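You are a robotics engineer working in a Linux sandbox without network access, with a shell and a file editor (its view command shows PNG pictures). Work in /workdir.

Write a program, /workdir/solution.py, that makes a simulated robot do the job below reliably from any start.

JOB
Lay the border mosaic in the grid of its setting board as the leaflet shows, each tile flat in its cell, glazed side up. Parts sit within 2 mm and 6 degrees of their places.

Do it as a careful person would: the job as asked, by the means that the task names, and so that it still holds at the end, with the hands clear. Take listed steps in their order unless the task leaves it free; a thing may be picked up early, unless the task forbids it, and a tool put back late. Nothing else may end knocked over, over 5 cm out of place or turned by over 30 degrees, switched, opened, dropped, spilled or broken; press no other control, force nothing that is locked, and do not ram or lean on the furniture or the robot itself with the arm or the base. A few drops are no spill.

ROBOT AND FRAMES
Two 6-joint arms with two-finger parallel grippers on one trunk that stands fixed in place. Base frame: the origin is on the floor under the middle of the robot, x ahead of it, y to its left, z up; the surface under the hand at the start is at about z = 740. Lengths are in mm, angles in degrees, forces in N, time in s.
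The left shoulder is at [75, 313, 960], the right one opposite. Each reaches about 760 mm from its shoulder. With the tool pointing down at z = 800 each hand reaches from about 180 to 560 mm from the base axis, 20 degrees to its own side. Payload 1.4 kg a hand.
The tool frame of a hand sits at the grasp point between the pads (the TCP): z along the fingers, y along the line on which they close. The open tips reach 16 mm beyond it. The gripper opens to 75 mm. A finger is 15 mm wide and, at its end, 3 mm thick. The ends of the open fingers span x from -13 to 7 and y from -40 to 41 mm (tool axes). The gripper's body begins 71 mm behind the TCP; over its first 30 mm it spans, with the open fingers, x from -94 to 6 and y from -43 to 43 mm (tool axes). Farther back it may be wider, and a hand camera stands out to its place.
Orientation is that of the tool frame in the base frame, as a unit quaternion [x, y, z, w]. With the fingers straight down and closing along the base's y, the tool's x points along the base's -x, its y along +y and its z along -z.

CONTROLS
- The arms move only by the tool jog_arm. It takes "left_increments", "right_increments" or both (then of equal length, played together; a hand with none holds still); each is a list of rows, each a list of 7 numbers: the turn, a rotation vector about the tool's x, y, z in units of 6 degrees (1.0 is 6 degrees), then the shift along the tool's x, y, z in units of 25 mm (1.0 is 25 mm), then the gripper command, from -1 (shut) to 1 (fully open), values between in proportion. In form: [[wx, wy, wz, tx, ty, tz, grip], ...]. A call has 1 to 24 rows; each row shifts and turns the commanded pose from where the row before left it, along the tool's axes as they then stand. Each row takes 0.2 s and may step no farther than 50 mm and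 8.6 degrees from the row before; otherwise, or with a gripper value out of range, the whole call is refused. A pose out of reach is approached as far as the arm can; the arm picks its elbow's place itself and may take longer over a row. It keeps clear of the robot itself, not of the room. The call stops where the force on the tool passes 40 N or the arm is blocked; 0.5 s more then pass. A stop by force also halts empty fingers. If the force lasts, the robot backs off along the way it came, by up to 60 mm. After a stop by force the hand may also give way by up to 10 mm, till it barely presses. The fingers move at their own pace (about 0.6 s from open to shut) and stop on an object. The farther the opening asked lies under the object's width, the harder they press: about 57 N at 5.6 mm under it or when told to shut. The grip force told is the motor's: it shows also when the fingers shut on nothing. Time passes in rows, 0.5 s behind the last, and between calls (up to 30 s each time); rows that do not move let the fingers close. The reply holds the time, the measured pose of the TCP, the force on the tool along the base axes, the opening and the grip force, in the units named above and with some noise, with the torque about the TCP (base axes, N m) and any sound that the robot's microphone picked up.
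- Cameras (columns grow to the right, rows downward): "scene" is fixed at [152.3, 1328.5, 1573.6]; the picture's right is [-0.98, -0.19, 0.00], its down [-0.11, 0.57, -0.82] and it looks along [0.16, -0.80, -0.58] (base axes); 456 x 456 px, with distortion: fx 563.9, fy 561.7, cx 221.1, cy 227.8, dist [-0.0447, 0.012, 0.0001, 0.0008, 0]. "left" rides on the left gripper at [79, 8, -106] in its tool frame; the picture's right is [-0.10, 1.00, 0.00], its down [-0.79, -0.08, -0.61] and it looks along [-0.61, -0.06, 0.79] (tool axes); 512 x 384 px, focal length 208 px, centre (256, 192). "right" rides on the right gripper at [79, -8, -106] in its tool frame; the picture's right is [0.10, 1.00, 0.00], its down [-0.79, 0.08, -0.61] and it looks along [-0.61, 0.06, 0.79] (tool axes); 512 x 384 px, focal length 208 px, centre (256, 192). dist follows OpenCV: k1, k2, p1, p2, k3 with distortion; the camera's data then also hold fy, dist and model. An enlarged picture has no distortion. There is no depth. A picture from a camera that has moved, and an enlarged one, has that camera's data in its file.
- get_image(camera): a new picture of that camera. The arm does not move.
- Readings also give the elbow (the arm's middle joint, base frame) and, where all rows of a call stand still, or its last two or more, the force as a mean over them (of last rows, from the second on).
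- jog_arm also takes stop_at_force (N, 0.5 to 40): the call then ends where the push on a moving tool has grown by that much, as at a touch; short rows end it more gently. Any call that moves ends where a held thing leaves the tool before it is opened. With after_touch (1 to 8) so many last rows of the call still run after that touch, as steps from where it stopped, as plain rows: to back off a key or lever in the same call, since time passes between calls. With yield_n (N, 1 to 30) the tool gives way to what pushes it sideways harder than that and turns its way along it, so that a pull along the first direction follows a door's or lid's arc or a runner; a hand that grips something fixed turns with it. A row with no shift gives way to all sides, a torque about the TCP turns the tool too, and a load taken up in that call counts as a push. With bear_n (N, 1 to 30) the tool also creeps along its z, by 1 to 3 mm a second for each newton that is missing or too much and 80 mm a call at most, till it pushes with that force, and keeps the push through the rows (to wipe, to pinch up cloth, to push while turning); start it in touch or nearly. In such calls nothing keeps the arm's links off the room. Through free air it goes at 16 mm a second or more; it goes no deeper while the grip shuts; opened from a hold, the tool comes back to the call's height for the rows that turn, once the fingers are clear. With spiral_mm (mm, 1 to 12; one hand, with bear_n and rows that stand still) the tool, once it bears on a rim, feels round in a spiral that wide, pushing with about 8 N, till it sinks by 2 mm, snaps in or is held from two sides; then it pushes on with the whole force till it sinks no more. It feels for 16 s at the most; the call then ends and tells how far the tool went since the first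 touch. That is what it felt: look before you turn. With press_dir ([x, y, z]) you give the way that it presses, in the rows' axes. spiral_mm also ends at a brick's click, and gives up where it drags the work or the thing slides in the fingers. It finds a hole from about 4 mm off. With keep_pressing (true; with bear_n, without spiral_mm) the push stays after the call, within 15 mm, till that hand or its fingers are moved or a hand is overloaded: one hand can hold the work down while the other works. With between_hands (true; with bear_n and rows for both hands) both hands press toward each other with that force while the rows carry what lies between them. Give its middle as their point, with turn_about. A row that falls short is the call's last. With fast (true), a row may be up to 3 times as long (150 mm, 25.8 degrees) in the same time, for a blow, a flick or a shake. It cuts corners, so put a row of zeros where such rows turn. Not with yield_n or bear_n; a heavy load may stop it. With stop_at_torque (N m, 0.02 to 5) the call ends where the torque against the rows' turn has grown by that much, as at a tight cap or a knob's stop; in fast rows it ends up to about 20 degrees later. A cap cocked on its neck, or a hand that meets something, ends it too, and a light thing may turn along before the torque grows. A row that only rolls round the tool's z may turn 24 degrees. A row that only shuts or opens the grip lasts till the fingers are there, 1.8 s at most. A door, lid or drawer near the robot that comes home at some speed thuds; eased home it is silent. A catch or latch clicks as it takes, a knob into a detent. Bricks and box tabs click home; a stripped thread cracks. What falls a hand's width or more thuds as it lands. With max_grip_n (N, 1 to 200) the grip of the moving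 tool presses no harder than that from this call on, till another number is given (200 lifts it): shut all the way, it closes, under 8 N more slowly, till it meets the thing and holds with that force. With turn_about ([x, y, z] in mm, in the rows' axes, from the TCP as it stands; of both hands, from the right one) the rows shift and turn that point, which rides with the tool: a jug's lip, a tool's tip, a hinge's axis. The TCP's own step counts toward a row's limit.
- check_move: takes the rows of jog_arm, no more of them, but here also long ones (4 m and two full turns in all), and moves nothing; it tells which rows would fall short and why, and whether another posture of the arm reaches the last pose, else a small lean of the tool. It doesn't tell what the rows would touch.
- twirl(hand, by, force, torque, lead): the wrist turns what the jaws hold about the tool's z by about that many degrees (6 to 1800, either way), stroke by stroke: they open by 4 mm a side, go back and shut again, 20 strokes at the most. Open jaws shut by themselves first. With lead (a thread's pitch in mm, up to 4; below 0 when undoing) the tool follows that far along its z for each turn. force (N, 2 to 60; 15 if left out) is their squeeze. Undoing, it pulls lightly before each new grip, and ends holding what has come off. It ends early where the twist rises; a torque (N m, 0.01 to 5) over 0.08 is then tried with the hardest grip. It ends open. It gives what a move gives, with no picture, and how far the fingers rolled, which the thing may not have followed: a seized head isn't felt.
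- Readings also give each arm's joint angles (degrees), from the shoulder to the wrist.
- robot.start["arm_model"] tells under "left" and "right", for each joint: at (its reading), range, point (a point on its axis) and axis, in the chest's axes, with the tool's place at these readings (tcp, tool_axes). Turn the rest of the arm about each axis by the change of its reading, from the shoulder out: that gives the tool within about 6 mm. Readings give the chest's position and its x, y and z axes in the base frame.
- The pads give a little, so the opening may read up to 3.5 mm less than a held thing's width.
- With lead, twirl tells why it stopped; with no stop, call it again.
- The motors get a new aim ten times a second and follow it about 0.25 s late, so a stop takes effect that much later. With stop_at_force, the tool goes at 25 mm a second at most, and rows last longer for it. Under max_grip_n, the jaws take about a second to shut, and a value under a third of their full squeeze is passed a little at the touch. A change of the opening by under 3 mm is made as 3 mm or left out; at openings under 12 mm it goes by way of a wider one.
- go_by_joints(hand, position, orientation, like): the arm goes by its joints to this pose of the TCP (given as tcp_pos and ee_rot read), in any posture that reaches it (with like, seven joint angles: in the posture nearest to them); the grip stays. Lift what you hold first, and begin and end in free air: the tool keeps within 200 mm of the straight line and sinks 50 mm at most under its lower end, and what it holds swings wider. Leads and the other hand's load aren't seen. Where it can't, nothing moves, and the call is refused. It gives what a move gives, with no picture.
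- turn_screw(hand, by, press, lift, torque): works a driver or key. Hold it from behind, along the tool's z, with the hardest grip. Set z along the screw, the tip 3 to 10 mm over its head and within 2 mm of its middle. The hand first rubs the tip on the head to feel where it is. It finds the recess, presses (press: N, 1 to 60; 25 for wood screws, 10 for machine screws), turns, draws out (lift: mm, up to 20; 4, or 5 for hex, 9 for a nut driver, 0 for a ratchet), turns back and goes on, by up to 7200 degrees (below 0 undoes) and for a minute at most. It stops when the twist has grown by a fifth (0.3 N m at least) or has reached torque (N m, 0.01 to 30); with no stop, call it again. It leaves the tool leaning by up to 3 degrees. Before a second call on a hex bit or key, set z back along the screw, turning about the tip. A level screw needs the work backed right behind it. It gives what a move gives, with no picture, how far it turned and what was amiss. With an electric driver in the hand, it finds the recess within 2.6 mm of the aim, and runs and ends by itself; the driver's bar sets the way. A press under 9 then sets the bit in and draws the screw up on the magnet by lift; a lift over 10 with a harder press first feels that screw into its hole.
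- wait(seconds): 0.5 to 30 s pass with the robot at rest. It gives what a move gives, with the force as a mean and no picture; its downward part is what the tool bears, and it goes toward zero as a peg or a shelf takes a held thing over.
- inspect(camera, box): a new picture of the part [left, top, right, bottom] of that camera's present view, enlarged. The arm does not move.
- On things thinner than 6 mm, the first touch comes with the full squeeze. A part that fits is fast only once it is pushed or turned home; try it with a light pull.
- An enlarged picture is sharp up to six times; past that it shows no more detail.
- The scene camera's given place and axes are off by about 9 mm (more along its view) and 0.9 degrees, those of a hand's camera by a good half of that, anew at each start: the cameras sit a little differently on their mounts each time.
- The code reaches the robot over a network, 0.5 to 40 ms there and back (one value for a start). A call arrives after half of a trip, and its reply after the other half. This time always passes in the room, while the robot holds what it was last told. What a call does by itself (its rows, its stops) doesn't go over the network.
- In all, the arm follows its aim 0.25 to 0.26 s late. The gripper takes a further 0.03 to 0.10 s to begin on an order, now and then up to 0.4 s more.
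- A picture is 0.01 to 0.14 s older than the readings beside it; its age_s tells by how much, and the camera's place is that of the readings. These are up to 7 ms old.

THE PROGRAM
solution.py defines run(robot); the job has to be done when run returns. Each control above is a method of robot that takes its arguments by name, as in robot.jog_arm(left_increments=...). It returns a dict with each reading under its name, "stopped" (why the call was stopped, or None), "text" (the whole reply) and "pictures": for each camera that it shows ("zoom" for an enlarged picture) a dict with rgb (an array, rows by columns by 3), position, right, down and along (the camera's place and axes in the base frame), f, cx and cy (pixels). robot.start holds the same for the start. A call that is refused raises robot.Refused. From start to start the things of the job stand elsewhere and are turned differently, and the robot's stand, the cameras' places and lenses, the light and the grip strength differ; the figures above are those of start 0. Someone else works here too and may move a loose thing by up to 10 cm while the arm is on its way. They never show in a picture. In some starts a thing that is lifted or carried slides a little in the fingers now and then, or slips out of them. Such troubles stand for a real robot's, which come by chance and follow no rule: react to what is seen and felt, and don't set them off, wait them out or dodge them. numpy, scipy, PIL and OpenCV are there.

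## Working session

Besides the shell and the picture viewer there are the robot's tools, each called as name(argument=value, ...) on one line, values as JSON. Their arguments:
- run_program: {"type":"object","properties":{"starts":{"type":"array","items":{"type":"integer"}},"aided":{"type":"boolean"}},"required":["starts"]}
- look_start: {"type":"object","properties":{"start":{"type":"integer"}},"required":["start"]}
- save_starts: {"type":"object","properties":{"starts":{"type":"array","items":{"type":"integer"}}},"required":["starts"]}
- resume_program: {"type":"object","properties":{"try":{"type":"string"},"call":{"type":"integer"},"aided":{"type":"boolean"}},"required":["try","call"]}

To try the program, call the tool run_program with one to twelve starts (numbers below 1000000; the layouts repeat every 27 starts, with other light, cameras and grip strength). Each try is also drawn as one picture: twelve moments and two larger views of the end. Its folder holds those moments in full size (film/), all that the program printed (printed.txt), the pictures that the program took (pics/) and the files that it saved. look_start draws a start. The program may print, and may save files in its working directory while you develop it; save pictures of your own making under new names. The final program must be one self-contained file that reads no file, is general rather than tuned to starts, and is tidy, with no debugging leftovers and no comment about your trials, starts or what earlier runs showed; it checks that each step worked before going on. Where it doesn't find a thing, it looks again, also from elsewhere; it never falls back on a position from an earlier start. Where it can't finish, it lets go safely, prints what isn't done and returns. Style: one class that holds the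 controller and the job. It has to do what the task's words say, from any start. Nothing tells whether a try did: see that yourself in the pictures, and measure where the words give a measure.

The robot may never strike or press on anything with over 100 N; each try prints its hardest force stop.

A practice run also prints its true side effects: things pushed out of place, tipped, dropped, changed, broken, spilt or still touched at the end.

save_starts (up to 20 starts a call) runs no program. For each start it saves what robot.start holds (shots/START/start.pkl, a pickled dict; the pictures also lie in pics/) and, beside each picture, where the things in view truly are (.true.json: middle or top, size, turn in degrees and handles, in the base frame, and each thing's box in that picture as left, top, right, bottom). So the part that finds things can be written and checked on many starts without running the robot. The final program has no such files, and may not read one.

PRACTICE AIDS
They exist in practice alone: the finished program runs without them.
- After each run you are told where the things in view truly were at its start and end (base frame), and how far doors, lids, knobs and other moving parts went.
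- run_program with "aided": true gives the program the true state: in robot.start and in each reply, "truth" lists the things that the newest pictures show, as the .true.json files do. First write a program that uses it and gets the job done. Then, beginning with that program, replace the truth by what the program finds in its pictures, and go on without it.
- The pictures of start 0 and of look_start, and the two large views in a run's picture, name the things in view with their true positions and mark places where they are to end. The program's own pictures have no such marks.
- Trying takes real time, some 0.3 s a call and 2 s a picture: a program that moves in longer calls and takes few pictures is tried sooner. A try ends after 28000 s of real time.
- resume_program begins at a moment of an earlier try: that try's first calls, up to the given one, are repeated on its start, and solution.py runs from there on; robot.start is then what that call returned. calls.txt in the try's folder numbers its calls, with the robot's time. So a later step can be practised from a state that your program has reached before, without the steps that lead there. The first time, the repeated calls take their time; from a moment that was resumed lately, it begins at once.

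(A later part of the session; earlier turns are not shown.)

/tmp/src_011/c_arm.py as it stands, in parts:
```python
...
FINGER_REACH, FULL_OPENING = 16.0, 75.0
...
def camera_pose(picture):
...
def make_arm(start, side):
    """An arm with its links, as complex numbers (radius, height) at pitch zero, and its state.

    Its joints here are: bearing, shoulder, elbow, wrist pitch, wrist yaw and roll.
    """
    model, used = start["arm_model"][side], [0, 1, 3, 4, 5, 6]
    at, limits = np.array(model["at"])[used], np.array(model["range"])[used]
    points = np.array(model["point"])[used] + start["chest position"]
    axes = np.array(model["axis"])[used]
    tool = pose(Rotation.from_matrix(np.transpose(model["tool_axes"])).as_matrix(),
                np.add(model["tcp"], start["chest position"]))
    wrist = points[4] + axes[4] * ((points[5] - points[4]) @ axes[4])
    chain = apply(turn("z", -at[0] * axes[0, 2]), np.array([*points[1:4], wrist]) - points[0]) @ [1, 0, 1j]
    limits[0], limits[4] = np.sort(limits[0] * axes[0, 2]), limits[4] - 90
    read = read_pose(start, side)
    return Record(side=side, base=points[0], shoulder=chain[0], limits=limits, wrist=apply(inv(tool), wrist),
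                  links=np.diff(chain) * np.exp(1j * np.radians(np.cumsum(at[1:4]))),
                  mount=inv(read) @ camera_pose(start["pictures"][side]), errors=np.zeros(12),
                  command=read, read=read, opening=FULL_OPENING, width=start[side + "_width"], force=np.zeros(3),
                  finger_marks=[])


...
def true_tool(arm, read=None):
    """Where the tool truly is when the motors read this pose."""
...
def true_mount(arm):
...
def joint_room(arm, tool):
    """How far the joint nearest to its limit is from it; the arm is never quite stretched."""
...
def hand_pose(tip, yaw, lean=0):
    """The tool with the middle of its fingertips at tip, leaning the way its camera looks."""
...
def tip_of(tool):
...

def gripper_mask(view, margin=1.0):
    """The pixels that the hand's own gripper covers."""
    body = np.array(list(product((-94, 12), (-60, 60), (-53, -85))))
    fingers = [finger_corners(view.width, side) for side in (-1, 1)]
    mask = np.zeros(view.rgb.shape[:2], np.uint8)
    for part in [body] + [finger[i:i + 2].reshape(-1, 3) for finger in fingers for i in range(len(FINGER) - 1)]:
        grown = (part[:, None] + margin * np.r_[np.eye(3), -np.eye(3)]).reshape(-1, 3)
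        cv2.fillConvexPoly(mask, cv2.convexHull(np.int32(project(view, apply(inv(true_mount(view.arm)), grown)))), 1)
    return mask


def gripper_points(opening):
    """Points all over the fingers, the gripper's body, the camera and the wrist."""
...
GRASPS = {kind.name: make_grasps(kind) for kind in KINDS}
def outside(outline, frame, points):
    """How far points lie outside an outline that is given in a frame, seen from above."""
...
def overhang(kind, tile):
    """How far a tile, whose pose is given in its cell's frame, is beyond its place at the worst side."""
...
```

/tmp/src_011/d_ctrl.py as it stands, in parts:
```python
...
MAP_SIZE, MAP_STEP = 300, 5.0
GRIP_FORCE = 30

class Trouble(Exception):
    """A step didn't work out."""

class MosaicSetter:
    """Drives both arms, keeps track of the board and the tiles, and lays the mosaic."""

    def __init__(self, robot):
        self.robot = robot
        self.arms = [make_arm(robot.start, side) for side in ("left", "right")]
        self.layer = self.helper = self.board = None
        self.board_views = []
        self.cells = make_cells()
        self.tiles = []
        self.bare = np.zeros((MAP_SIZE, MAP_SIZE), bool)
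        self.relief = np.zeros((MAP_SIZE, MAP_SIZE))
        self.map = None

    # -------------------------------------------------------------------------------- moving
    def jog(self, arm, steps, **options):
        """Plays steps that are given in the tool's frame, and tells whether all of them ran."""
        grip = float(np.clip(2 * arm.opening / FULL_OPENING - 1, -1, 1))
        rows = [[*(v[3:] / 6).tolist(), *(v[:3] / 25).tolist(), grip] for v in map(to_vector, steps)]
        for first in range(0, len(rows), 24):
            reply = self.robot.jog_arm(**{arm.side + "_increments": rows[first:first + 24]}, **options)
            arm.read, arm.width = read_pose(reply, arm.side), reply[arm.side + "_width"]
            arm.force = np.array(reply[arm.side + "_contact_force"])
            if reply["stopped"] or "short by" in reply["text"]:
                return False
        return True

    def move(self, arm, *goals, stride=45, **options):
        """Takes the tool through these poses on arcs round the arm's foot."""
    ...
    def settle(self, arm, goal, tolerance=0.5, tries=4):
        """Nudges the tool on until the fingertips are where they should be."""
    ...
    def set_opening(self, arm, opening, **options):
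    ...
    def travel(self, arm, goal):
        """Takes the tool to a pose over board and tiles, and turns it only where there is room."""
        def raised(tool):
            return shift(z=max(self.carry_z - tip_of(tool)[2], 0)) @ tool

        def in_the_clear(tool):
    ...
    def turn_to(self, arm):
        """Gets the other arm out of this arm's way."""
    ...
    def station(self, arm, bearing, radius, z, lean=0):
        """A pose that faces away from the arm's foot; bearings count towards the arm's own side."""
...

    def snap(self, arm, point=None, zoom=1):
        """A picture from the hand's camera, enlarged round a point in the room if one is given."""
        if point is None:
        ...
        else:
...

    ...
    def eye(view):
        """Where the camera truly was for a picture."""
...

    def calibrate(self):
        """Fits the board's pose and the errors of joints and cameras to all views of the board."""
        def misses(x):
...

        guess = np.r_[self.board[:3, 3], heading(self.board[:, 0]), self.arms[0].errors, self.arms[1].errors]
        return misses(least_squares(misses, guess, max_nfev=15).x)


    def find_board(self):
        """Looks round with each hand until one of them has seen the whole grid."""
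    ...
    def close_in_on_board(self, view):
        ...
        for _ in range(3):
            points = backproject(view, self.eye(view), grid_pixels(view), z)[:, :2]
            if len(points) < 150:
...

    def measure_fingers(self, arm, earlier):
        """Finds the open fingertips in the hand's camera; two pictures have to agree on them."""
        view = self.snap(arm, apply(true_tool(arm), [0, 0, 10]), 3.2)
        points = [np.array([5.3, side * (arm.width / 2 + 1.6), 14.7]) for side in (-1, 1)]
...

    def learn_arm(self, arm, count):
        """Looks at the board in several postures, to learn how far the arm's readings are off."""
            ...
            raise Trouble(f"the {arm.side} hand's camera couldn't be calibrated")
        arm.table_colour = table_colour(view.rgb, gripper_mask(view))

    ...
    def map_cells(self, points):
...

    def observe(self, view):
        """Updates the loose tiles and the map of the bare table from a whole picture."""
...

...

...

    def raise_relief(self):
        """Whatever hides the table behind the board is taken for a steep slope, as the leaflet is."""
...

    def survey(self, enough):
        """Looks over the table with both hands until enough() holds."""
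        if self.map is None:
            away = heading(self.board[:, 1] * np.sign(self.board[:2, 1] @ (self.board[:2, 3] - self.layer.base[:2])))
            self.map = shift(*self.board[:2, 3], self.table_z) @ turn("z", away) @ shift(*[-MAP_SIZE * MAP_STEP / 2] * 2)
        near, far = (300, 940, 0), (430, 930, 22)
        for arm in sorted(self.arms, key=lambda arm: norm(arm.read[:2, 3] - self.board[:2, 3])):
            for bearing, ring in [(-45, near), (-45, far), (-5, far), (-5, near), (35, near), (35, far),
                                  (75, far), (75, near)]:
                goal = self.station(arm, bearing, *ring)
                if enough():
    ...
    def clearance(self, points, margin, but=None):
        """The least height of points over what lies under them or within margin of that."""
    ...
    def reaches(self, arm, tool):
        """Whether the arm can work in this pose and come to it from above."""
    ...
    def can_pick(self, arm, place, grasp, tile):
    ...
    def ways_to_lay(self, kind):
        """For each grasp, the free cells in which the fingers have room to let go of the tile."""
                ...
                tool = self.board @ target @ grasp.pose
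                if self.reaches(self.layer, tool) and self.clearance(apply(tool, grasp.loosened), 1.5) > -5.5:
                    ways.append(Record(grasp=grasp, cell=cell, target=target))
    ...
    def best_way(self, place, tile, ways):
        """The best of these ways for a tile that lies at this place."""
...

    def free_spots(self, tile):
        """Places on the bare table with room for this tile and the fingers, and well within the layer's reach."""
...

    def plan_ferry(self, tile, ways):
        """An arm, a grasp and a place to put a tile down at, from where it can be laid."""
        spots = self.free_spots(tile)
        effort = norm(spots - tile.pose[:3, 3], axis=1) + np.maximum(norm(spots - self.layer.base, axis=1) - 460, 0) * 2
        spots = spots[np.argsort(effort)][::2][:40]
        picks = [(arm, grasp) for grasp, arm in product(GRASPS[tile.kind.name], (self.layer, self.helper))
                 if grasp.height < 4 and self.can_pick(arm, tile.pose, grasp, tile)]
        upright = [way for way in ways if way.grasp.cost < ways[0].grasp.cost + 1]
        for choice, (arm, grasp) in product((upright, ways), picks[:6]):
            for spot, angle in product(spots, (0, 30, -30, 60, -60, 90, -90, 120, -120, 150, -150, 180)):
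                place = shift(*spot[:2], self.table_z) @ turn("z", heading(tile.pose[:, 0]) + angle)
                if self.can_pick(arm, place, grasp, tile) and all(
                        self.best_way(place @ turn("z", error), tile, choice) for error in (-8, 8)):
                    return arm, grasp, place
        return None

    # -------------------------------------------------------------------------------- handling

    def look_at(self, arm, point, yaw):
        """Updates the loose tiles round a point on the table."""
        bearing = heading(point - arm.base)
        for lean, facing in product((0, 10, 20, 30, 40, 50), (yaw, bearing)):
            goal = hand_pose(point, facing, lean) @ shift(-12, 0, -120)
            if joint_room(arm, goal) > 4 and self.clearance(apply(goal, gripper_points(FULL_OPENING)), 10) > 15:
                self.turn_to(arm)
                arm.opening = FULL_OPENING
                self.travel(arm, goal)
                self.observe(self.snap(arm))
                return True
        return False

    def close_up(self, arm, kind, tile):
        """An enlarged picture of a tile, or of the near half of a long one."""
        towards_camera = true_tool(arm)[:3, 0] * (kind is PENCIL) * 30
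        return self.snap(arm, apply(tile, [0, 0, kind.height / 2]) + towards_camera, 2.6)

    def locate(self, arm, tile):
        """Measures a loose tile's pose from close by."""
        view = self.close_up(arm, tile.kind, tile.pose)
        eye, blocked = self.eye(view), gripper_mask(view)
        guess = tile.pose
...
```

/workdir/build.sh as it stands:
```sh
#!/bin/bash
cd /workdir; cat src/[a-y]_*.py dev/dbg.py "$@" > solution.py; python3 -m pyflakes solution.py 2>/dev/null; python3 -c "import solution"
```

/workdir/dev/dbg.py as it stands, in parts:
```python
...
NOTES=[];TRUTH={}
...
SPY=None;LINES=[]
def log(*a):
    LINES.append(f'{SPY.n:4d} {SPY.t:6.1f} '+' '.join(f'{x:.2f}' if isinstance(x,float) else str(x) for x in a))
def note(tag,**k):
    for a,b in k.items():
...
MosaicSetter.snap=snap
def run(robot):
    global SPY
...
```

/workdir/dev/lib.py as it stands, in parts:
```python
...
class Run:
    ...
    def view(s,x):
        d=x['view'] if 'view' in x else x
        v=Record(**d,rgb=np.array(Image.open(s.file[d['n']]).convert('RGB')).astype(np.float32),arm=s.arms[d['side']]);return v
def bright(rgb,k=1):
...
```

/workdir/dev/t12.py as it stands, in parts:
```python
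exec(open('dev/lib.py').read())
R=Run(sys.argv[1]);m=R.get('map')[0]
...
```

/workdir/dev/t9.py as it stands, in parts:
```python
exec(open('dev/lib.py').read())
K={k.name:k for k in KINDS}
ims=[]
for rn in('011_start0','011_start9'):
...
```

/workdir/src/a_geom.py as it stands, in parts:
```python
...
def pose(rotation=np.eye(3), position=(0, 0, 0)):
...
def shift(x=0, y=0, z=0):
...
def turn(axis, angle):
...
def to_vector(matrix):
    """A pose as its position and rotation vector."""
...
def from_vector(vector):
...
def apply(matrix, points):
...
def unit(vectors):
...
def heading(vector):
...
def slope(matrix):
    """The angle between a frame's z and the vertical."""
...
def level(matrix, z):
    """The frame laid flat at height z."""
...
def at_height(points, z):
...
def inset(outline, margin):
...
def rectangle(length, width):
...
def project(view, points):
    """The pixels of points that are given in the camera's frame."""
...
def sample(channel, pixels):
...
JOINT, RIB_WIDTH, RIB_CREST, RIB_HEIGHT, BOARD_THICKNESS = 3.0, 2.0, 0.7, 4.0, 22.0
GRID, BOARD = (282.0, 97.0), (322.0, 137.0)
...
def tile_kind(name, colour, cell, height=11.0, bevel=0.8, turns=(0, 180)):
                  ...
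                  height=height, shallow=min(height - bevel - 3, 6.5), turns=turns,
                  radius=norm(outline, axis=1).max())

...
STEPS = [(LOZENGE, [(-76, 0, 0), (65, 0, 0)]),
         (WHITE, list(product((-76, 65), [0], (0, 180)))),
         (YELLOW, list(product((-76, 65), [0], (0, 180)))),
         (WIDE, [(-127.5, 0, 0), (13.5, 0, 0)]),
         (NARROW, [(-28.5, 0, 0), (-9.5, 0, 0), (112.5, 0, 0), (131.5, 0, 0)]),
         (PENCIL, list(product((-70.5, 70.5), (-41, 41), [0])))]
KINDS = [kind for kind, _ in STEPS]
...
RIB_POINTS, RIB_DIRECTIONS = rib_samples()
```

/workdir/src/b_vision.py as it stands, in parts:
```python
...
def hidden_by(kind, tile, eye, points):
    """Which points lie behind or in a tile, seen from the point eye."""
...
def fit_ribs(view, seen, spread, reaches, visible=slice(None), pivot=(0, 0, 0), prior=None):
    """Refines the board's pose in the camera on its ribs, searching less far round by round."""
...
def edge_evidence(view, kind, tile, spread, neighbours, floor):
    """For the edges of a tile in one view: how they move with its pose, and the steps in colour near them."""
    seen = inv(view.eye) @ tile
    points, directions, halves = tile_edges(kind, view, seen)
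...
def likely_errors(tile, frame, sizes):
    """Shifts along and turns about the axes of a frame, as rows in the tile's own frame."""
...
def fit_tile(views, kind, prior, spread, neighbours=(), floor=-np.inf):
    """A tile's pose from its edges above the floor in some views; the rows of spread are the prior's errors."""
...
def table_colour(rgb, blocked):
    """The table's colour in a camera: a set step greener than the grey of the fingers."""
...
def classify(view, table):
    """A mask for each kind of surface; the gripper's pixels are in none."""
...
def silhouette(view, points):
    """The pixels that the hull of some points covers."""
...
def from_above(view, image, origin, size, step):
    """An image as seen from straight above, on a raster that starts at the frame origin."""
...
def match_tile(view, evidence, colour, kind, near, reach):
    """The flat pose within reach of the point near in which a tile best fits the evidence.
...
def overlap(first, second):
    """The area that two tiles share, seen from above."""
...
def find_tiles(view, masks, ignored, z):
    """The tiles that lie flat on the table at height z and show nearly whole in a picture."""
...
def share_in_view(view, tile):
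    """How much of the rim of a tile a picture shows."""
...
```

View /workdir/pics/z.png

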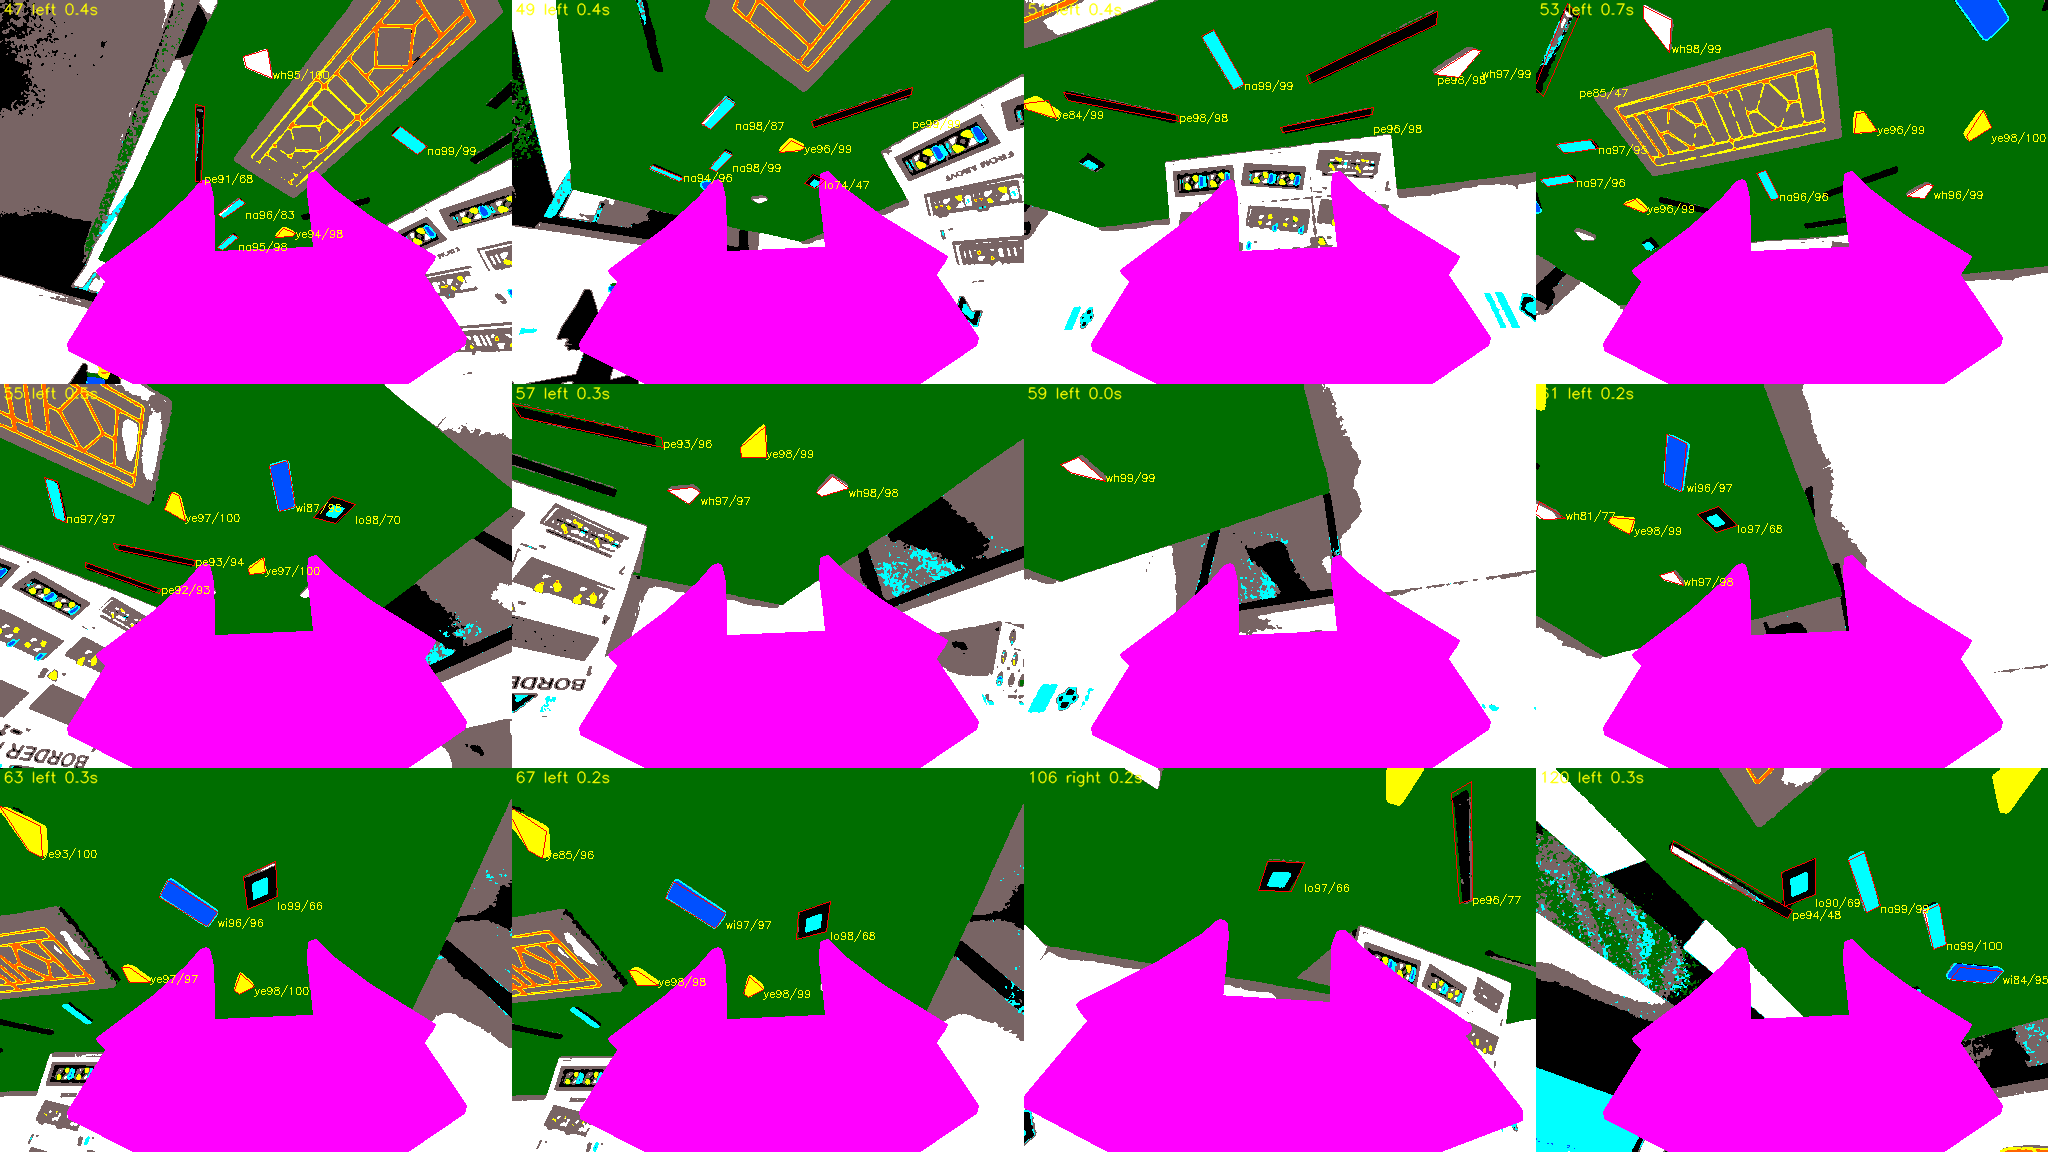

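```bash
cd /workdir; python3 - <<'E'
s=open('src/c_arm.py').read()
s=s.replace('''                  command=read, read=read, opening=FULL_OPENING, width=start[side + "_width"], force=np.zeros(3),
                  finger_marks=[])''','''                  read=read, opening=FULL_OPENING, width=start[side + "_width"], load=None, finger_marks=[])''')
s=s.replace("def gripper_mask(view, margin=1.0):","def gripper_mask(view, margin):")
open('src/c_arm.py','w').write(s)
s=open('src/d_ctrl.py').read()
s=s.replace('''        self.tiles = []
''','''        self.tiles, self.failed_picks = [], []
''',1)
s=s.replace('''            arm.force = np.array(reply[arm.side + "_contact_force"])
''','''            if arm.load and arm.width < arm.load.grasp.width - 6:
                lost, arm.load = arm.load, None
                raise Slip(lost.kind, tip_of(true_tool(arm)))
''')
s=s.replace('''class MosaicSetter:''','''class Slip(Trouble):
    """A tile has left the fingers."""

    def __init__(self, kind, point):
        super().__init__(f"a {kind.name} slipped out of the fingers")
        self.kind, self.point = kind, point


class MosaicSetter:''')
s=s.replace('''            return shift(z=max(self.carry_z - tip_of(tool)[2], 0)) @ tool
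''','''            swing = (180 - slope(tool)) / 2 if arm.load else 0
            return shift(z=max(self.carry_z + swing - tip_of(tool)[2], 0)) @ tool
''')
a=s.index("    def snap(");b=s.index("    def calibrate(")
s=s[:a]+'''    def snap(self, arm, points=None):
        """A picture from the hand's camera, enlarged round some points in the room if these are given."""
        if points is None:
            picture = self.robot.get_image(camera=arm.side)["pictures"][arm.side]
        else:
            lens = self.robot.start["pictures"][arm.side]
            size = np.array(lens["rgb"].shape[1::-1])
            whole = Record(f=lens["f"], centre=np.array([lens["cx"], lens["cy"]]))
            pixels = np.clip(project(whole, apply(inv(true_tool(arm) @ true_mount(arm)), points)), 0, size)
            half = size / 2 * np.clip((np.ptp(pixels, axis=0) / size).max(), 1 / 6, 0.9)
            middle = np.clip((pixels.min(0) + pixels.max(0)) / 2, half, size - half)
            box = np.r_[middle - half, middle + half].round().tolist()
            picture = self.robot.inspect(camera=arm.side, box=box)["pictures"]["zoom"]
        view = Record(arm=arm, rgb=picture["rgb"].astype(np.float32), f=picture["f"], width=arm.width,
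                      centre=np.array([picture["cx"], picture["cy"]]), read=camera_pose(picture) @ inv(arm.mount))
        view.eye = true_tool(arm, view.read) @ true_mount(arm)
        view.blocked = gripper_mask(view, 2 if points is None else 0.5)
        return view

    def close_up(self, arm, kind, tile, margin):
        """An enlarged picture of a tile with a margin, without what reaches far behind the fingers."""
        rim = inset(kind.outline, -margin)
        points = apply(inv(true_tool(arm)) @ tile, np.r_[at_height(rim, 0), at_height(rim, kind.height)])
        return self.snap(arm, apply(true_tool(arm), np.maximum(points, [-25 - margin, -np.inf, -np.inf])))

'''+s[b:]
s=s.replace("self.eye(view)","view.eye").replace("max_nfev=15).x)\n\n\n","max_nfev=15).x)\n\n")
s=s.replace("self.snap(arm, apply(true_tool(arm), [0, 0, 10]), 3.2)","self.snap(arm, apply(true_tool(arm), [[0, -52, 10], [0, 52, 10]]))")
s=s.replace("table_colour(view.rgb, gripper_mask(view))","table_colour(view.rgb, gripper_mask(view, 0))")
a=s.index("    def observe(");b=s.index("    def raise_relief(")
s=s[:a]+'''    def board_pixels(self, view):
        rim = inset(rectangle(*BOARD), -3)
        rim = np.linspace(rim, np.roll(rim, 1, 0), 12).reshape(-1, 2)
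        return silhouette(view, apply(self.board, np.r_[at_height(rim, 2), at_height(rim, -BOARD_THICKNESS)]))

    def observe(self, view):
        """Updates the loose tiles and the map of the table from a whole picture."""
        masks = classify(view, view.arm.table_colour)
        found = find_tiles(view, masks, self.board_pixels(view), self.table_z)
        self.tiles = [tile for tile in self.tiles if share_in_view(view, tile) < 1
                      or norm(tile.pose[:3, 3] - view.eye[:3, 3]) > min(1.1 * tile.range, 400)]
        known = masks["table"].copy()
        for new in found:
            rim = inset(new.kind.outline, -6)
            known |= silhouette(view, apply(new.pose, np.r_[at_height(rim, 0), at_height(rim, new.kind.height)]))
            rivals = [tile for tile in self.tiles if overlap(tile, new) > 100
                      or tile.kind is new.kind and norm(tile.pose[:2, 3] - new.pose[:2, 3]) < 25]
            if all(tile.range > 1.05 * new.range or any(tile is other for other in found) for tile in rivals):
                self.tiles = [tile for tile in self.tiles if not any(tile is rival for rival in rivals)
                              or any(tile is other for other in found)] + [new]
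        self.bare |= from_above(view, known, self.map, self.bare.shape, MAP_STEP) > 0.9
        self.raise_relief()
        note("observe", view=view, found=[(t.kind.name, t.pose, t.score, t.colour) for t in found])  # debug

'''+s[b:]
s=s.replace('''    def survey(self, enough):
        """Looks over the table with both hands until enough() holds."""
''','''    def survey(self, enough):
        """Looks over the table with both hands until enough() holds; each survey looks from other places."""
''')
s=s.replace('''        near, far = (300, 940, 0), (430, 930, 22)
''','''        offset = (0, -20, 10, -10)[self.surveys % 4]
        near, far = (300 + 2 * offset, 940, 0), (430, 930, 22)
        self.surveys += 1
''').replace("goal = self.station(arm, bearing, *ring)","goal = self.station(arm, bearing + offset, *ring)")
s=s.replace("        self.map = None\n","        self.map, self.surveys = None, 0\n")
s=s.replace("self.clearance(apply(tool, grasp.loosened), 1.5) > -5.5","self.clearance(apply(tool, grasp.loosened), 1.5) > -6")
a=s.index("    def free_spots(");b=s.index("    def plan_ferry(")
s=s[:a]+'''    def room(self, points, but):
        """How far points on the table are from its edges, from the board and from all loose tiles but one."""
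        bare = cv2.morphologyEx(self.bare.astype(np.uint8), cv2.MORPH_CLOSE, np.ones((3, 3)))
        gap = np.minimum(cv2.distanceTransform(bare, cv2.DIST_L2, 5)[self.map_cells(points)] * MAP_STEP - 8,
                         outside(rectangle(*BOARD), self.board, points) - 8)
        for other in self.tiles:
            if other is not but:
                gap = np.minimum(gap, outside(other.kind.outline, other.pose, points))
        return gap

    def free_spots(self, tile):
        """Places on the bare table with room for this tile and the fingers, and well within the layer's reach."""
        steps = np.arange(0, MAP_SIZE * MAP_STEP, 20)
        spots = apply(self.map, at_height(np.array(list(product(steps, steps))), 0))
        distance = norm(spots[:, :2] - self.layer.base[:2], axis=1)
        return spots[(self.room(spots, tile) > min(tile.kind.radius, 45) + 15) & (distance > 220) & (distance < 500)]

'''+s[b:]
a=s.index("    def plan_ferry(")
s=s[:a]+'''    def plan_ferry(self, tile, ways):
        """An arm, a grasp and a place to put a tile down at, from where it can be laid."""
        spots = self.free_spots(tile)
        effort = norm(spots - tile.pose[:3, 3], axis=1) + np.maximum(norm(spots - self.layer.base, axis=1) - 460, 0) * 2
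        spots = spots[np.argsort(effort)][::2][:40]
        picks = [(arm, grasp) for grasp, arm in product(GRASPS[tile.kind.name], (self.layer, self.helper))
                 if grasp.height < 4 and self.can_pick(arm, tile.pose, grasp, tile)]
        places = [shift(*spot[:2], self.table_z) @ turn("z", heading(tile.pose[:, 0]) + angle) for spot, angle
                  in product(spots, (0, 30, -30, 60, -60, 90, -90, 120, -120, 150, -150, 180))]
        if not picks or not places:
            return None
        gaps = self.room(np.concatenate([apply(place, tile.kind.rim) for place in places]), tile)
        places = [place for place, gap in zip(places, gaps.reshape(len(places), -1)) if gap.min() > 15]
        upright = [way for way in ways if way.grasp.cost < ways[0].grasp.cost + 1]
        for choice, (arm, grasp), place in product((upright, ways), picks[:6], places):
            if self.can_pick(arm, place, grasp, tile) and all(
                    self.best_way(place @ turn("z", error), tile, choice) for error in (-8, 8)):
                return arm, grasp, place
        return None

    def plan_drag(self, tile):
        """An arm, a pose with its fingertips on a tile, and a stroke that draws it into reach and into the clear."""
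        point = apply(tile.pose, [0, 0, tile.kind.height])
        arm = min(self.arms, key=lambda arm: norm(point - arm.base))

        def cost(stroke):
            path = apply(tile.pose, tile.kind.rim) + np.linspace(0.2, 1, 9)[:, None, None] * stroke
            gaps = self.room(path.reshape(-1, 3), tile).reshape(9, -1).min(1)
            return (max(abs(norm((point + stroke - arm.base)[:2]) - 370) - 90, 0) + 0.2 * norm(stroke)
                    + 2 * np.maximum(3 - gaps, 0).sum() + 2 * max(20 - gaps[-1], 0))

        strokes = sorted((apply(turn("z", angle), [length, 0, 0]) for angle, length
                          in product(range(0, 360, 15), (40, 75, 110, 150))), key=cost)
        points = gripper_points(0)
        for stroke, lean, roll in product(strokes[:20], (0, 20, 35, 45, 50, 55, 60), (90, -90)):
            tool = hand_pose(point, heading(point - arm.base), lean) @ turn("z", roll)
            path = [shift(*share * stroke) @ tool for share in np.linspace(0, 1, 5)]
            if all(self.reaches(arm, step) and self.clearance(apply(step, points), 3, tile) > 2 for step in path):
                return arm, tool, stroke
        raise Trouble(f"a {tile.kind.name} is out of reach")

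    # -------------------------------------------------------------------------------- handling

    def look_at(self, arm, point, yaw):
        """Updates the loose tiles round a point on the table."""
        bearing = heading(point - arm.base)
        for lean, facing in product((0, 10, 20, 30, 40, 50), (yaw, bearing)):
            goal = hand_pose(point, facing, lean) @ shift(-12, 0, -120)
            if joint_room(arm, goal) > 4 and self.clearance(apply(goal, gripper_points(FULL_OPENING)), 10) > 15:
                self.turn_to(arm)
                arm.opening = FULL_OPENING
                self.travel(arm, goal)
                self.observe(self.snap(arm))
                return

    def approach(self, arm, tile, hover):
        """Brings the tool to a pose that is given in a loose tile's frame, and finds the tile's exact place."""
        self.turn_to(arm)
        for _ in range(4):
            self.travel(arm, tile.pose @ hover)
            view = self.close_up(arm, tile.kind, tile.pose, 18)
            masks = classify(view, arm.table_colour)
            evidence = ((view.blocked == 0) & ~self.board_pixels(view)) * np.where(masks["table"], -1.0, 1.0)
            match = match_tile(view, evidence, masks[tile.kind.colour], tile.kind, tile.pose[:3, 3], 18)
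            log("   match", match.pose[:2, 3] - tile.pose[:2, 3], float(match.score), float(match.colour))  # debug
            note("match", view=view, kind=tile.kind, pose=match.pose)  # debug
            if match.score < 0.55:
                break
            tile.pose = min((match.pose @ turn("z", angle) for angle in tile.kind.turns),
                            key=lambda option: norm(to_vector(inv(tile.pose) @ option)[3:]))
            if norm(tip_of(tile.pose @ hover)[:2] - tip_of(true_tool(arm))[:2]) < 7:
                return
        raise Trouble(f"the {tile.kind.name} isn't where it was")

    def locate(self, arm, tile):
        """Measures a loose tile's pose from close by."""
        view = self.close_up(arm, tile.kind, tile.pose, 6)
        depth = apply(inv(tile.pose), view.eye[:3, 3])
        spread = np.r_[np.diag([1.2, 1.2, 0.3, 0.3, 0.3, 2.5]), [[*(2.5 * depth / depth[2]), 0, 0, 0]]]
        fit = fit_tile([view], tile.kind, tile.pose, spread)
        note("locate", view=view, kind=tile.kind, prior=tile.pose, fit=fit.pose, table=self.table_z)  # debug
        log("   locate", to_vector(inv(tile.pose) @ fit.pose), fit.score)  # debug
        if fit.score < 0.25:
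            raise Trouble(f"the {tile.kind.name} doesn't lie as it should")
        tile.pose = level(fit.pose, fit.pose[2, 3])

    def pick(self, arm, tile, grasp):
        """Takes a loose tile by its sides."""
        above = shift(z=tile.kind.height + 9 - grasp.height)
        self.failed_picks.append(tile.pose[:3, 3])
        arm.opening = grasp.opening
        self.approach(arm, tile, above @ grasp.pose)
        self.locate(arm, tile)
        goal = tile.pose @ grasp.pose
        self.move(arm, above @ goal, goal, stride=8)
        self.settle(arm, goal, 0.8)
        if norm(tip_of(goal) - tip_of(true_tool(arm))) > 2.5:
            raise Trouble(f"the fingers didn't get down beside the {tile.kind.name}")
        self.set_opening(arm, 0, max_grip_n=GRIP_FORCE)
        log("   gripped", arm.width, "of", float(grasp.width), to_vector(inv(goal) @ true_tool(arm)))  # debug
        if not -4 < arm.width - grasp.width < 1.5:
            self.let_go(arm, grasp.opening)
            raise Trouble(f"the {tile.kind.name} wasn't gripped by its sides")
        self.failed_picks.pop()
        self.tiles = [other for other in self.tiles if other is not tile]
        miss = apply(inv(true_tool(arm)), goal[:3, 3]) * [1, 0, 1]
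        arm.load = Record(kind=tile.kind, grasp=grasp, origin=tile.pose, pose=shift(*miss) @ inv(grasp.pose))

    def let_go(self, arm, opening):
        arm.load = None
        self.set_opening(arm, opening)
        self.move(arm, shift(z=20) @ true_tool(arm), stride=10)

    def put_down(self, arm, place):
        """Sets the held tile on the table."""
        load = arm.load
        goal = shift(z=1) @ place @ load.grasp.pose
        self.travel(arm, shift(z=10) @ goal)
        self.move(arm, goal, stride=4)
        self.let_go(arm, min(load.grasp.width + 10, FULL_OPENING))
        self.tiles.append(Record(kind=load.kind, pose=place, range=np.inf))

    def rub(self, arm, stroke, stride):
        """Sets the shut fingertips down on what lies just under them and draws it along."""
        options = dict(bear_n=RUB_FORCE, press_dir=(-true_tool(arm)[2, :3]).tolist())
        self.jog(arm, [np.eye(4)] * 6, **options)
        log("   rub from", tip_of(true_tool(arm)), SPY.last["text"][-200:].replace("\\n", "|"))  # debug
        self.move(arm, shift(*stroke) @ true_tool(arm), stride=stride, **options)
        log("   rub to", tip_of(true_tool(arm)), SPY.last[arm.side + "_contact_force"])  # debug
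        self.move(arm, shift(z=20) @ true_tool(arm), stride=10)

    def drag(self, tile):
        """Draws a tile that can't be gripped over the table."""
        arm, tool, stroke = self.plan_drag(tile)
        log("DRAG", arm.side, 180 - slope(tool), stroke)  # debug
        touch = inv(tile.pose) @ tool
        arm.opening = 0
        self.approach(arm, tile, shift(z=25) @ touch)
        self.move(arm, shift(z=6) @ tile.pose @ touch, stride=10)
        self.rub(arm, stroke, 8)
        tile.pose, tile.range = shift(*stroke) @ tile.pose, np.inf

    # -------------------------------------------------------------------------------- laying

    def neighbours(self, cell):
        return [(other.kind, other.tile) for other in self.cells if other.tile is not None and other is not cell]

    def register(self, cell, tile):
        """Where the board is as the hand's camera sees it round a cell; tile is its tile's pose in the room."""
        arm = self.layer
        view = self.snap(arm, apply(level(true_tool(arm), self.board[2, 3]) @ shift(25), at_height(rectangle(130, 130), 0)))
        seen = inv(view.eye) @ self.board
        visible = sample(view.blocked, project(view, apply(seen, RIB_POINTS))) == 0
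        for (kind, place), side in product(self.neighbours(cell) + [(cell.kind, inv(self.board) @ tile)], (-0.7, 0.7)):
            flank = RIB_POINTS + side * np.cross(RIB_DIRECTIONS, [0, 0, 1]) + [0, 0, 1]
            visible &= ~hidden_by(kind, place, inv(seen)[:3, 3], flank)
        ribs = fit_ribs(view, seen, [2, 2, 1.5, 0.35, 0.35, 0.5], (4, 3, 2, 1, 1), visible, cell.pose[:3, 3])
        note("register", view=view, kind=cell.kind, tile=tile, board=self.board, ribs=ribs and ribs.pose, cell=cell.pose, visible=visible, laid=[(k.name, t) for k, t in self.neighbours(cell)])  # debug
        if not ribs or ribs.matched < 15:
            raise Trouble("the ribs of the grid weren't seen")
        log("   ribs", ribs.matched, float(ribs.share), to_vector(inv(seen @ cell.pose) @ ribs.pose @ cell.pose), np.sqrt(np.diag(ribs.covariance))[[0, 1, 2, 5]])  # debug
        return view.eye @ ribs.pose

    def measure_load(self, arm):
        """Finds how the tile sits in the fingers; the pads leave it free to slide and to pitch."""
        load = arm.load
        view = self.close_up(arm, load.kind, true_tool(arm) @ load.pose, 5)
        view.eye = true_mount(arm)
        for slide in (1, 3):
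            spread = likely_errors(load.pose, np.eye(4), [slide, 0.4, slide, 1.0, 2 * slide, 0.8])
            fit = fit_tile([view], load.kind, load.pose, spread)
            note("load", view=view, kind=load.kind, prior=load.pose, spread=spread, fit=fit.pose, score=fit.score)  # debug
            log("   load", to_vector(fit.pose @ inv(load.pose) @ shift(*load.pose[:3, 3]))[:3] - load.pose[:3, 3], to_vector(fit.pose @ inv(load.pose))[3:], fit.score)  # debug
            if fit.score > 0.4:
                load.pose = fit.pose
                return
        raise Trouble(f"the {load.kind.name} sits askew in the fingers")

    def misalignment(self, way, board, height=None):
        """How far the held tile is beside its cell, and how far under the height from which it is let go."""
        arm, kind = self.layer, way.cell.kind
        tile = inv(board @ way.target) @ true_tool(arm) @ arm.load.pose
        centred = self.board @ way.target @ shift(z=tile[2, 3]) @ inv(level(tile, tile[2, 3])) @ tile
        fingers = self.clearance(apply(centred @ inv(arm.load.pose), way.grasp.loosened), 1.2, way.cell)
        lowest = apply(tile, kind.rings[0])[:, 2].min()
        rise = max(RIB_HEIGHT + 1.3 - lowest, 1.3 - fingers) if height is None else height - lowest
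        return Record(tile=tile, aside=overhang(kind, tile), rise=rise)

    def line_up(self, way, board, tolerance, tries, height=None):
        """Nudges the held tile until it is level over its cell, and as low as ribs and neighbours allow."""
        arm = self.layer
        for attempt in range(tries):
            off = self.misalignment(way, board, height)
            if off.aside < tolerance and -1.5 < off.rise < 0.6 and slope(off.tile) * way.cell.kind.radius < 60:
                break
            tool = true_tool(arm)
            goal = board @ way.target @ shift(z=off.tile[2, 3] + off.rise) @ inv(arm.load.pose)
            self.move(arm, tool @ from_vector((1.0 if abs(off.rise) > 2 else 0.75) * to_vector(inv(tool) @ goal)), stride=5)
        log("      line up", attempt, to_vector(off.tile), float(off.aside), float(off.rise))  # debug

    def lay(self, tile, way):
        """Takes a tile to its cell and lets it go just over the ribs."""
        arm, cell = self.layer, way.cell
        self.pick(arm, tile, way.grasp)
        self.travel(arm, self.board @ way.target @ shift(z=20) @ inv(arm.load.pose))
        self.measure_load(arm)
        board = self.register(cell, true_tool(arm) @ arm.load.pose)
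        self.line_up(way, board, 0.9, 3, 16)
        for attempt in range(8):
            self.line_up(way, board, 0.3, 8)
            board = self.register(cell, true_tool(arm) @ arm.load.pose)
            if self.ready(way, board, attempt):
                self.measure_load(arm)
                if self.ready(way, board, attempt):
                    break
        log("   RELEASE", attempt, to_vector(self.misalignment(way, board).tile))  # debug
        self.let_go(arm, way.grasp.width + 6)
        cell.tile = way.target
        self.seat(cell)

    def ready(self, way, board, attempt):
        off = self.misalignment(way, board)
        return off.aside < 0.45 + 0.04 * attempt and -2 < off.rise < 1

    def examine(self, cell):
        """Measures how the tile at a cell lies, from two sides, and tells whether it is down in its cell."""
        arm, views = self.layer, []
        point = apply(self.board @ cell.pose, [0, 0, 28])
        yaw = heading(-true_tool(arm)[:, 0])
        for turns in ((0, 45, -45, 90, -90, 180), (90, -90, 70, -70, 110, -110, 50, -50)):
            options = [hand_pose(point, yaw + angle, lean) for lean, angle in product((0, 15, 30), turns)]
            goal = next((goal for goal in options if joint_room(arm, goal) > 4
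                         and self.clearance(apply(goal, gripper_points(FULL_OPENING)), 5) > 5), None)
            if goal is None:
                continue
            arm.opening, yaw = FULL_OPENING, heading(-goal[:, 0])
            self.travel(arm, goal)
            board = self.register(cell, self.board @ cell.tile)
            views.append(self.close_up(arm, cell.kind, board @ cell.tile, 7))
            views[-1].eye = inv(board) @ views[-1].eye
        for scale in (1, 2.5):
            fit = fit_tile(views, cell.kind, cell.tile, scale * np.diag([1, 1, 1.5, 3, 3, 1.5]), self.neighbours(cell), RIB_HEIGHT)
            if fit.score > 0.4:
                break
        note("examine", views=views, kind=cell.kind, prior=cell.tile, fit=fit.pose, cell=cell.pose, laid=[(k.name, t) for k, t in self.neighbours(cell)])  # debug
        cell.tile, cell.board = fit.pose, board
        log("LAID", cell.kind.name, to_vector(inv(cell.pose) @ cell.tile), apply(cell.tile, cell.kind.rings[0])[:, 2], fit.score)  # debug
        return apply(cell.tile, cell.kind.rings[0])[:, 2].max() < 2

    def seat(self, cell):
        """Rubs a tile that has come to rest on a rib into its cell."""
        arm = self.layer
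        for _ in range(5):
            if self.examine(cell):
                return
            target = min((cell.pose @ turn("z", angle) for angle in cell.kind.turns),
                         key=lambda option: norm(to_vector(inv(cell.tile) @ option)[3:]))
            corners = cell.kind.rings[0]
            errors = (apply(target, corners) - apply(cell.tile, corners)) * [1, 1, 0]
            weights = norm(errors, axis=1) ** 4
            spot = 0.6 * weights @ corners / weights.sum()
            stroke = weights @ errors / weights.sum()
            point = apply(cell.board @ cell.tile, spot + [0, 0, cell.kind.height])
            arm.opening = 0
            self.travel(arm, hand_pose(point + [0, 0, 4], heading(-true_tool(arm)[:, 0])))
            log("   SEAT", spot, stroke)  # debug
            self.rub(arm, cell.board[:3, :3] @ (stroke + 1.5 * unit(stroke)), 1.0)

    # -------------------------------------------------------------------------------- the whole

    def loose(self, kind):
        return [tile for tile in self.tiles if tile.kind is kind]

    def advance(self, kind):
        """Lays a tile of this kind, or else brings one to where it can be laid from."""
        ways = self.ways_to_lay(kind)
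        if not self.loose(kind):
            self.survey(lambda: self.loose(kind))
        if not self.loose(kind):
            raise Trouble(f"no {kind.name} was found")

        def effort(tile):
            way = self.best_way(tile.pose, tile, ways)
            return (way.grasp.cost if way else 30) + min(norm(tile.pose[:3, 3] - arm.base) for arm in self.arms) / 200

        tile = min(self.loose(kind), key=effort)
        way, point = self.best_way(tile.pose, tile, ways), tile.pose[:3, 3]
        arm = self.layer if way else min(self.arms, key=lambda arm: norm(point - arm.base))
        self.look_at(arm, point, heading(-(tile.pose @ way.grasp.pose)[:, 0] if way else point - arm.base))
        tile = min(self.loose(kind), key=lambda tile: norm(tile.pose[:3, 3] - point), default=None)
        if tile is None or norm(tile.pose[:3, 3] - point) > 130:
            return
        if sum(norm(tile.pose[:3, 3] - place) < 20 for place in self.failed_picks) > 1:
            return self.drag(tile)
        way = self.best_way(tile.pose, tile, ways)
        log("TILE", kind.name, to_vector(tile.pose)[[0, 1, 5]], "moved", tile.pose[:2, 3] - point[:2], way and (way.grasp.height, way.grasp.lean, round(way.grasp.width)))  # debug
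        if way:
            return self.lay(tile, way)
        plan = self.plan_ferry(tile, ways)
        if not plan:
            return self.drag(tile)
        arm, grasp, place = plan
        log("FERRY", arm.side, grasp.lean, to_vector(place)[[0, 1, 5]])  # debug
        self.pick(arm, tile, grasp)
        self.put_down(arm, place)

    def make_safe(self):
        """Puts a held tile back where it was, and lifts the hands."""
        for arm in self.arms:
            if arm.load:
                self.put_down(arm, arm.load.origin)
            if tip_of(true_tool(arm))[2] < self.carry_z - 5:
                self.move(arm, shift(z=self.carry_z - tip_of(true_tool(arm))[2]) @ true_tool(arm), stride=15)

    def prepare(self):
        self.find_board()
        self.learn_arm(self.layer, 8)
        self.learn_arm(self.helper, 4)
        log("calibrated", self.arms[0].errors, self.arms[1].errors, to_vector(self.board))  # debug
        self.survey(lambda: all(len(self.loose(kind)) >= len(places) for kind, places in STEPS))
        log("survey", [len(self.loose(kind)) for kind in KINDS])  # debug
        note("map", bare=self.bare.copy(), relief=self.relief.copy(), map=self.map, board=self.board, tiles=[(t.kind.name, t.pose) for t in self.tiles], errors=[a.errors for a in self.arms])  # debug
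'''
s=s.replace("GRIP_FORCE = 30","GRIP_FORCE, RUB_FORCE = 30, 3")
open('src/d_ctrl.py','w').write(s)
s=open('src/a_geom.py').read()
s=s.replace('''                  radius=norm(outline, axis=1).max())''','''                  radius=norm(outline, axis=1).max(),
                  rim=np.linspace(rings[0], np.roll(rings[0], 1, 0), 6, endpoint=False).reshape(-1, 3))''')
open('src/a_geom.py','w').write(s)
s=open('dev/dbg.py').read()
a=s.index("def note(");b=s.index("_snap=")
s=s[:a]+'''def _pack(b):
    if isinstance(b,Record) and hasattr(b,'rgb'): return dict(n=b.n,side=b.arm.side,f=b.f,centre=b.centre,read=b.read,width=b.width,errors=b.arm.errors.copy(),eye=b.eye)
    if isinstance(b,Record) and hasattr(b,'rings'): return b.name
    if isinstance(b,list): return [_pack(x) for x in b]
    return b
def note(tag,**k): NOTES.append(dict(tag=tag,n=SPY.n,**{a:_pack(b) for a,b in k.items()}))
'''+s[b:]
s=s.replace("def run(robot):","def run(robot):")
open('dev/dbg.py','w').write(s)
s=open('dev/lib.py').read()
s=s.replace("arm=s.arms[d['side']]);return v","arm=s.arms[d['side']]);v.arm.errors=v.errors;v.blocked=gripper_mask(v,.5 if v.f>210 else 2);return v")
s+="K={k.name:k for k in KINDS}\n"
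open('dev/lib.py','w').write(s)
E
cat > dev/e12.py <<'E'
def main(robot):
    m=MosaicSetter(robot);m.prepare()
    # spoil some releases on purpose, to try the check and the rub
    _ready=m.ready;OFF=iter([(2.2,0,0),(0,0,0),(0,2.0,0),(-2,0,0),(0,0,6),(0,0,0),(2,0,0),(0,-2,0)]+[(0,0,0)]*30)
    _lay=m.lay
    def lay(tile,way):
        o=next(OFF);log('offset',o);true=way.target
        w=Record(grasp=way.grasp,cell=way.cell,target=way.target@shift(o[0],o[1])@turn('z',o[2]))
        _lay(tile,w)
    m.lay=lay
    for kind,places in STEPS[:3]:
        for k in range(len(places)*3+1):
            if all(c.tile is not None for c in m.cells if c.kind is kind): break
            try: m.advance(kind)
            except Trouble as t:
                log('TROUBLE',t);m.make_safe()
    m.look_at(m.layer,m.board[:3,3],0)
E
./build.sh dev/e12.py
```

```text
(no output)
```

run_program(starts=[0,4])

```text
start 0: the program ran to its end; ended at 582 s after 613 calls; force stops 0; side effects: none; picture: runs/012_start0/film.png
truly, at the start (base frame, mm): wide bar tile middle [304.0, -132.0, 745.0], turned 87.0 degrees; lozenge tile middle [479.0, -101.0, 745.0], turned -88.0 degrees; narrow bar tile middle [426.0, 580.0, 745.0], turned -11.0 degrees; narrow bar tile middle [502.0, 66.0, 745.0], turned -178.0 degrees; corner tile middle [402.0, -4.0, 745.0], turned 153.0 degrees; corner tile middle [542.0, -12.0, 745.0], turned 125.0 degrees; corner tile middle [308.0, 497.0, 745.0], turned -77.0 degrees; corner tile middle [427.0, 662.0, 745.0], turned -29.0 degrees; pencil tile middle [235.0, 115.0, 747.0], turned 118.0 degrees; pencil tile middle [467.0, 144.0, 747.0], turned -88.0 degrees; wide bar tile middle [335.0, 662.0, 745.0], turned -96.0 degrees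; lozenge tile middle [657.0, 494.0, 745.0], turned -165.0 degrees; narrow bar tile middle [233.0, -39.0, 745.0], turned -52.0 degrees; narrow bar tile middle [390.0, -138.0, 745.0], turned 100.0 degrees; corner tile middle [507.0, 548.0, 745.0], turned 48.0 degrees; corner tile middle [559.0, 473.0, 745.0], turned 52.0 degrees
truly, at the end (base frame, mm): wide bar tile middle [304.0, -132.0, 745.0], turned 87.0 degrees; lozenge tile middle [358.0, 326.0, 767.0], turned -90.0 degrees; narrow bar tile middle [426.0, 580.0, 745.0], turned -11.0 degrees; narrow bar tile middle [502.0, 66.0, 745.0], turned -178.0 degrees; corner tile middle [341.0, 306.0, 767.0], turned 91.0 degrees; corner tile middle [341.0, 165.0, 767.0], turned 89.0 degrees; corner tile middle [375.0, 307.0, 767.0], turned -90.0 degrees; corner tile middle [375.0, 166.0, 767.0], turned -90.0 degrees; pencil tile middle [235.0, 115.0, 747.0], turned 118.0 degrees; pencil tile middle [467.0, 144.0, 747.0], turned -88.0 degrees; wide bar tile middle [335.0, 662.0, 745.0], turned -96.0 degrees; lozenge tile middle [507.0, 399.0, 745.0], turned -166.0 degrees; narrow bar tile middle [233.0, -39.0, 745.0], turned -52.0 degrees; narrow bar tile middle [390.0, -138.0, 745.0], turned 100.0 degrees; corner tile middle [375.0, 204.0, 767.0], turned -90.0 degrees; corner tile middle [374.0, 346.0, 767.0], turned -89.0 degrees
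calls 613 sim 582.2 real 760 cpu 33

start 4: the program ran to its end; ended at 349 s after 361 calls; force stops 0; side effects: none; picture: runs/012_start4/film.png
truly, at the start (base frame, mm): wide bar tile middle [556.0, -240.0, 745.0], turned 125.0 degrees; lozenge tile middle [534.0, -109.0, 745.0], turned -65.0 degrees; narrow bar tile middle [572.0, 396.0, 745.0], turned 166.0 degrees; narrow bar tile middle [606.0, -353.0, 745.0], turned 13.0 degrees; corner tile middle [293.0, -145.0, 745.0], turned 86.0 degrees; corner tile middle [260.0, -331.0, 745.0], turned 96.0 degrees; corner tile middle [304.0, 371.0, 745.0], turned -112.0 degrees; corner tile middle [230.0, 463.0, 745.0], turned -129.0 degrees; pencil tile middle [514.0, 222.0, 747.0], turned -63.0 degrees; pencil tile middle [221.0, 76.0, 747.0], turned 67.0 degrees; wide bar tile middle [225.0, 559.0, 745.0], turned -99.0 degrees; lozenge tile middle [349.0, 452.0, 745.0], turned 77.0 degrees; narrow bar tile middle [440.0, -219.0, 745.0], turned 108.0 degrees; narrow bar tile middle [401.0, -332.0, 745.0], turned 22.0 degrees; corner tile middle [431.0, 397.0, 745.0], turned 73.0 degrees; corner tile middle [217.0, 195.0, 745.0], turned 105.0 degrees
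truly, at the end (base frame, mm): wide bar tile middle [556.0, -240.0, 745.0], turned 125.0 degrees; lozenge tile middle [358.0, 35.0, 767.0], turned 90.0 degrees; narrow bar tile middle [572.0, 396.0, 745.0], turned 166.0 degrees; narrow bar tile middle [606.0, -353.0, 745.0], turned 13.0 degrees; corner tile middle [293.0, -145.0, 745.0], turned 86.0 degrees; corner tile middle [260.0, -331.0, 745.0], turned 96.0 degrees; corner tile middle [345.0, 197.0, 772.0], turned 92.0 degrees; corner tile middle [230.0, 463.0, 745.0], turned -129.0 degrees; pencil tile middle [514.0, 222.0, 747.0], turned -63.0 degrees; pencil tile middle [221.0, 76.0, 747.0], turned 67.0 degrees; wide bar tile middle [225.0, 559.0, 745.0], turned -99.0 degrees; lozenge tile middle [358.0, 176.0, 767.0], turned -89.0 degrees; narrow bar tile middle [440.0, -219.0, 745.0], turned 108.0 degrees; narrow bar tile middle [401.0, -332.0, 745.0], turned 22.0 degrees; corner tile middle [431.0, 397.0, 745.0], turned 73.0 degrees; corner tile middle [217.0, 195.0, 745.0], turned 105.0 degrees
calls 361 sim 349.1 real 500 cpu 38
```

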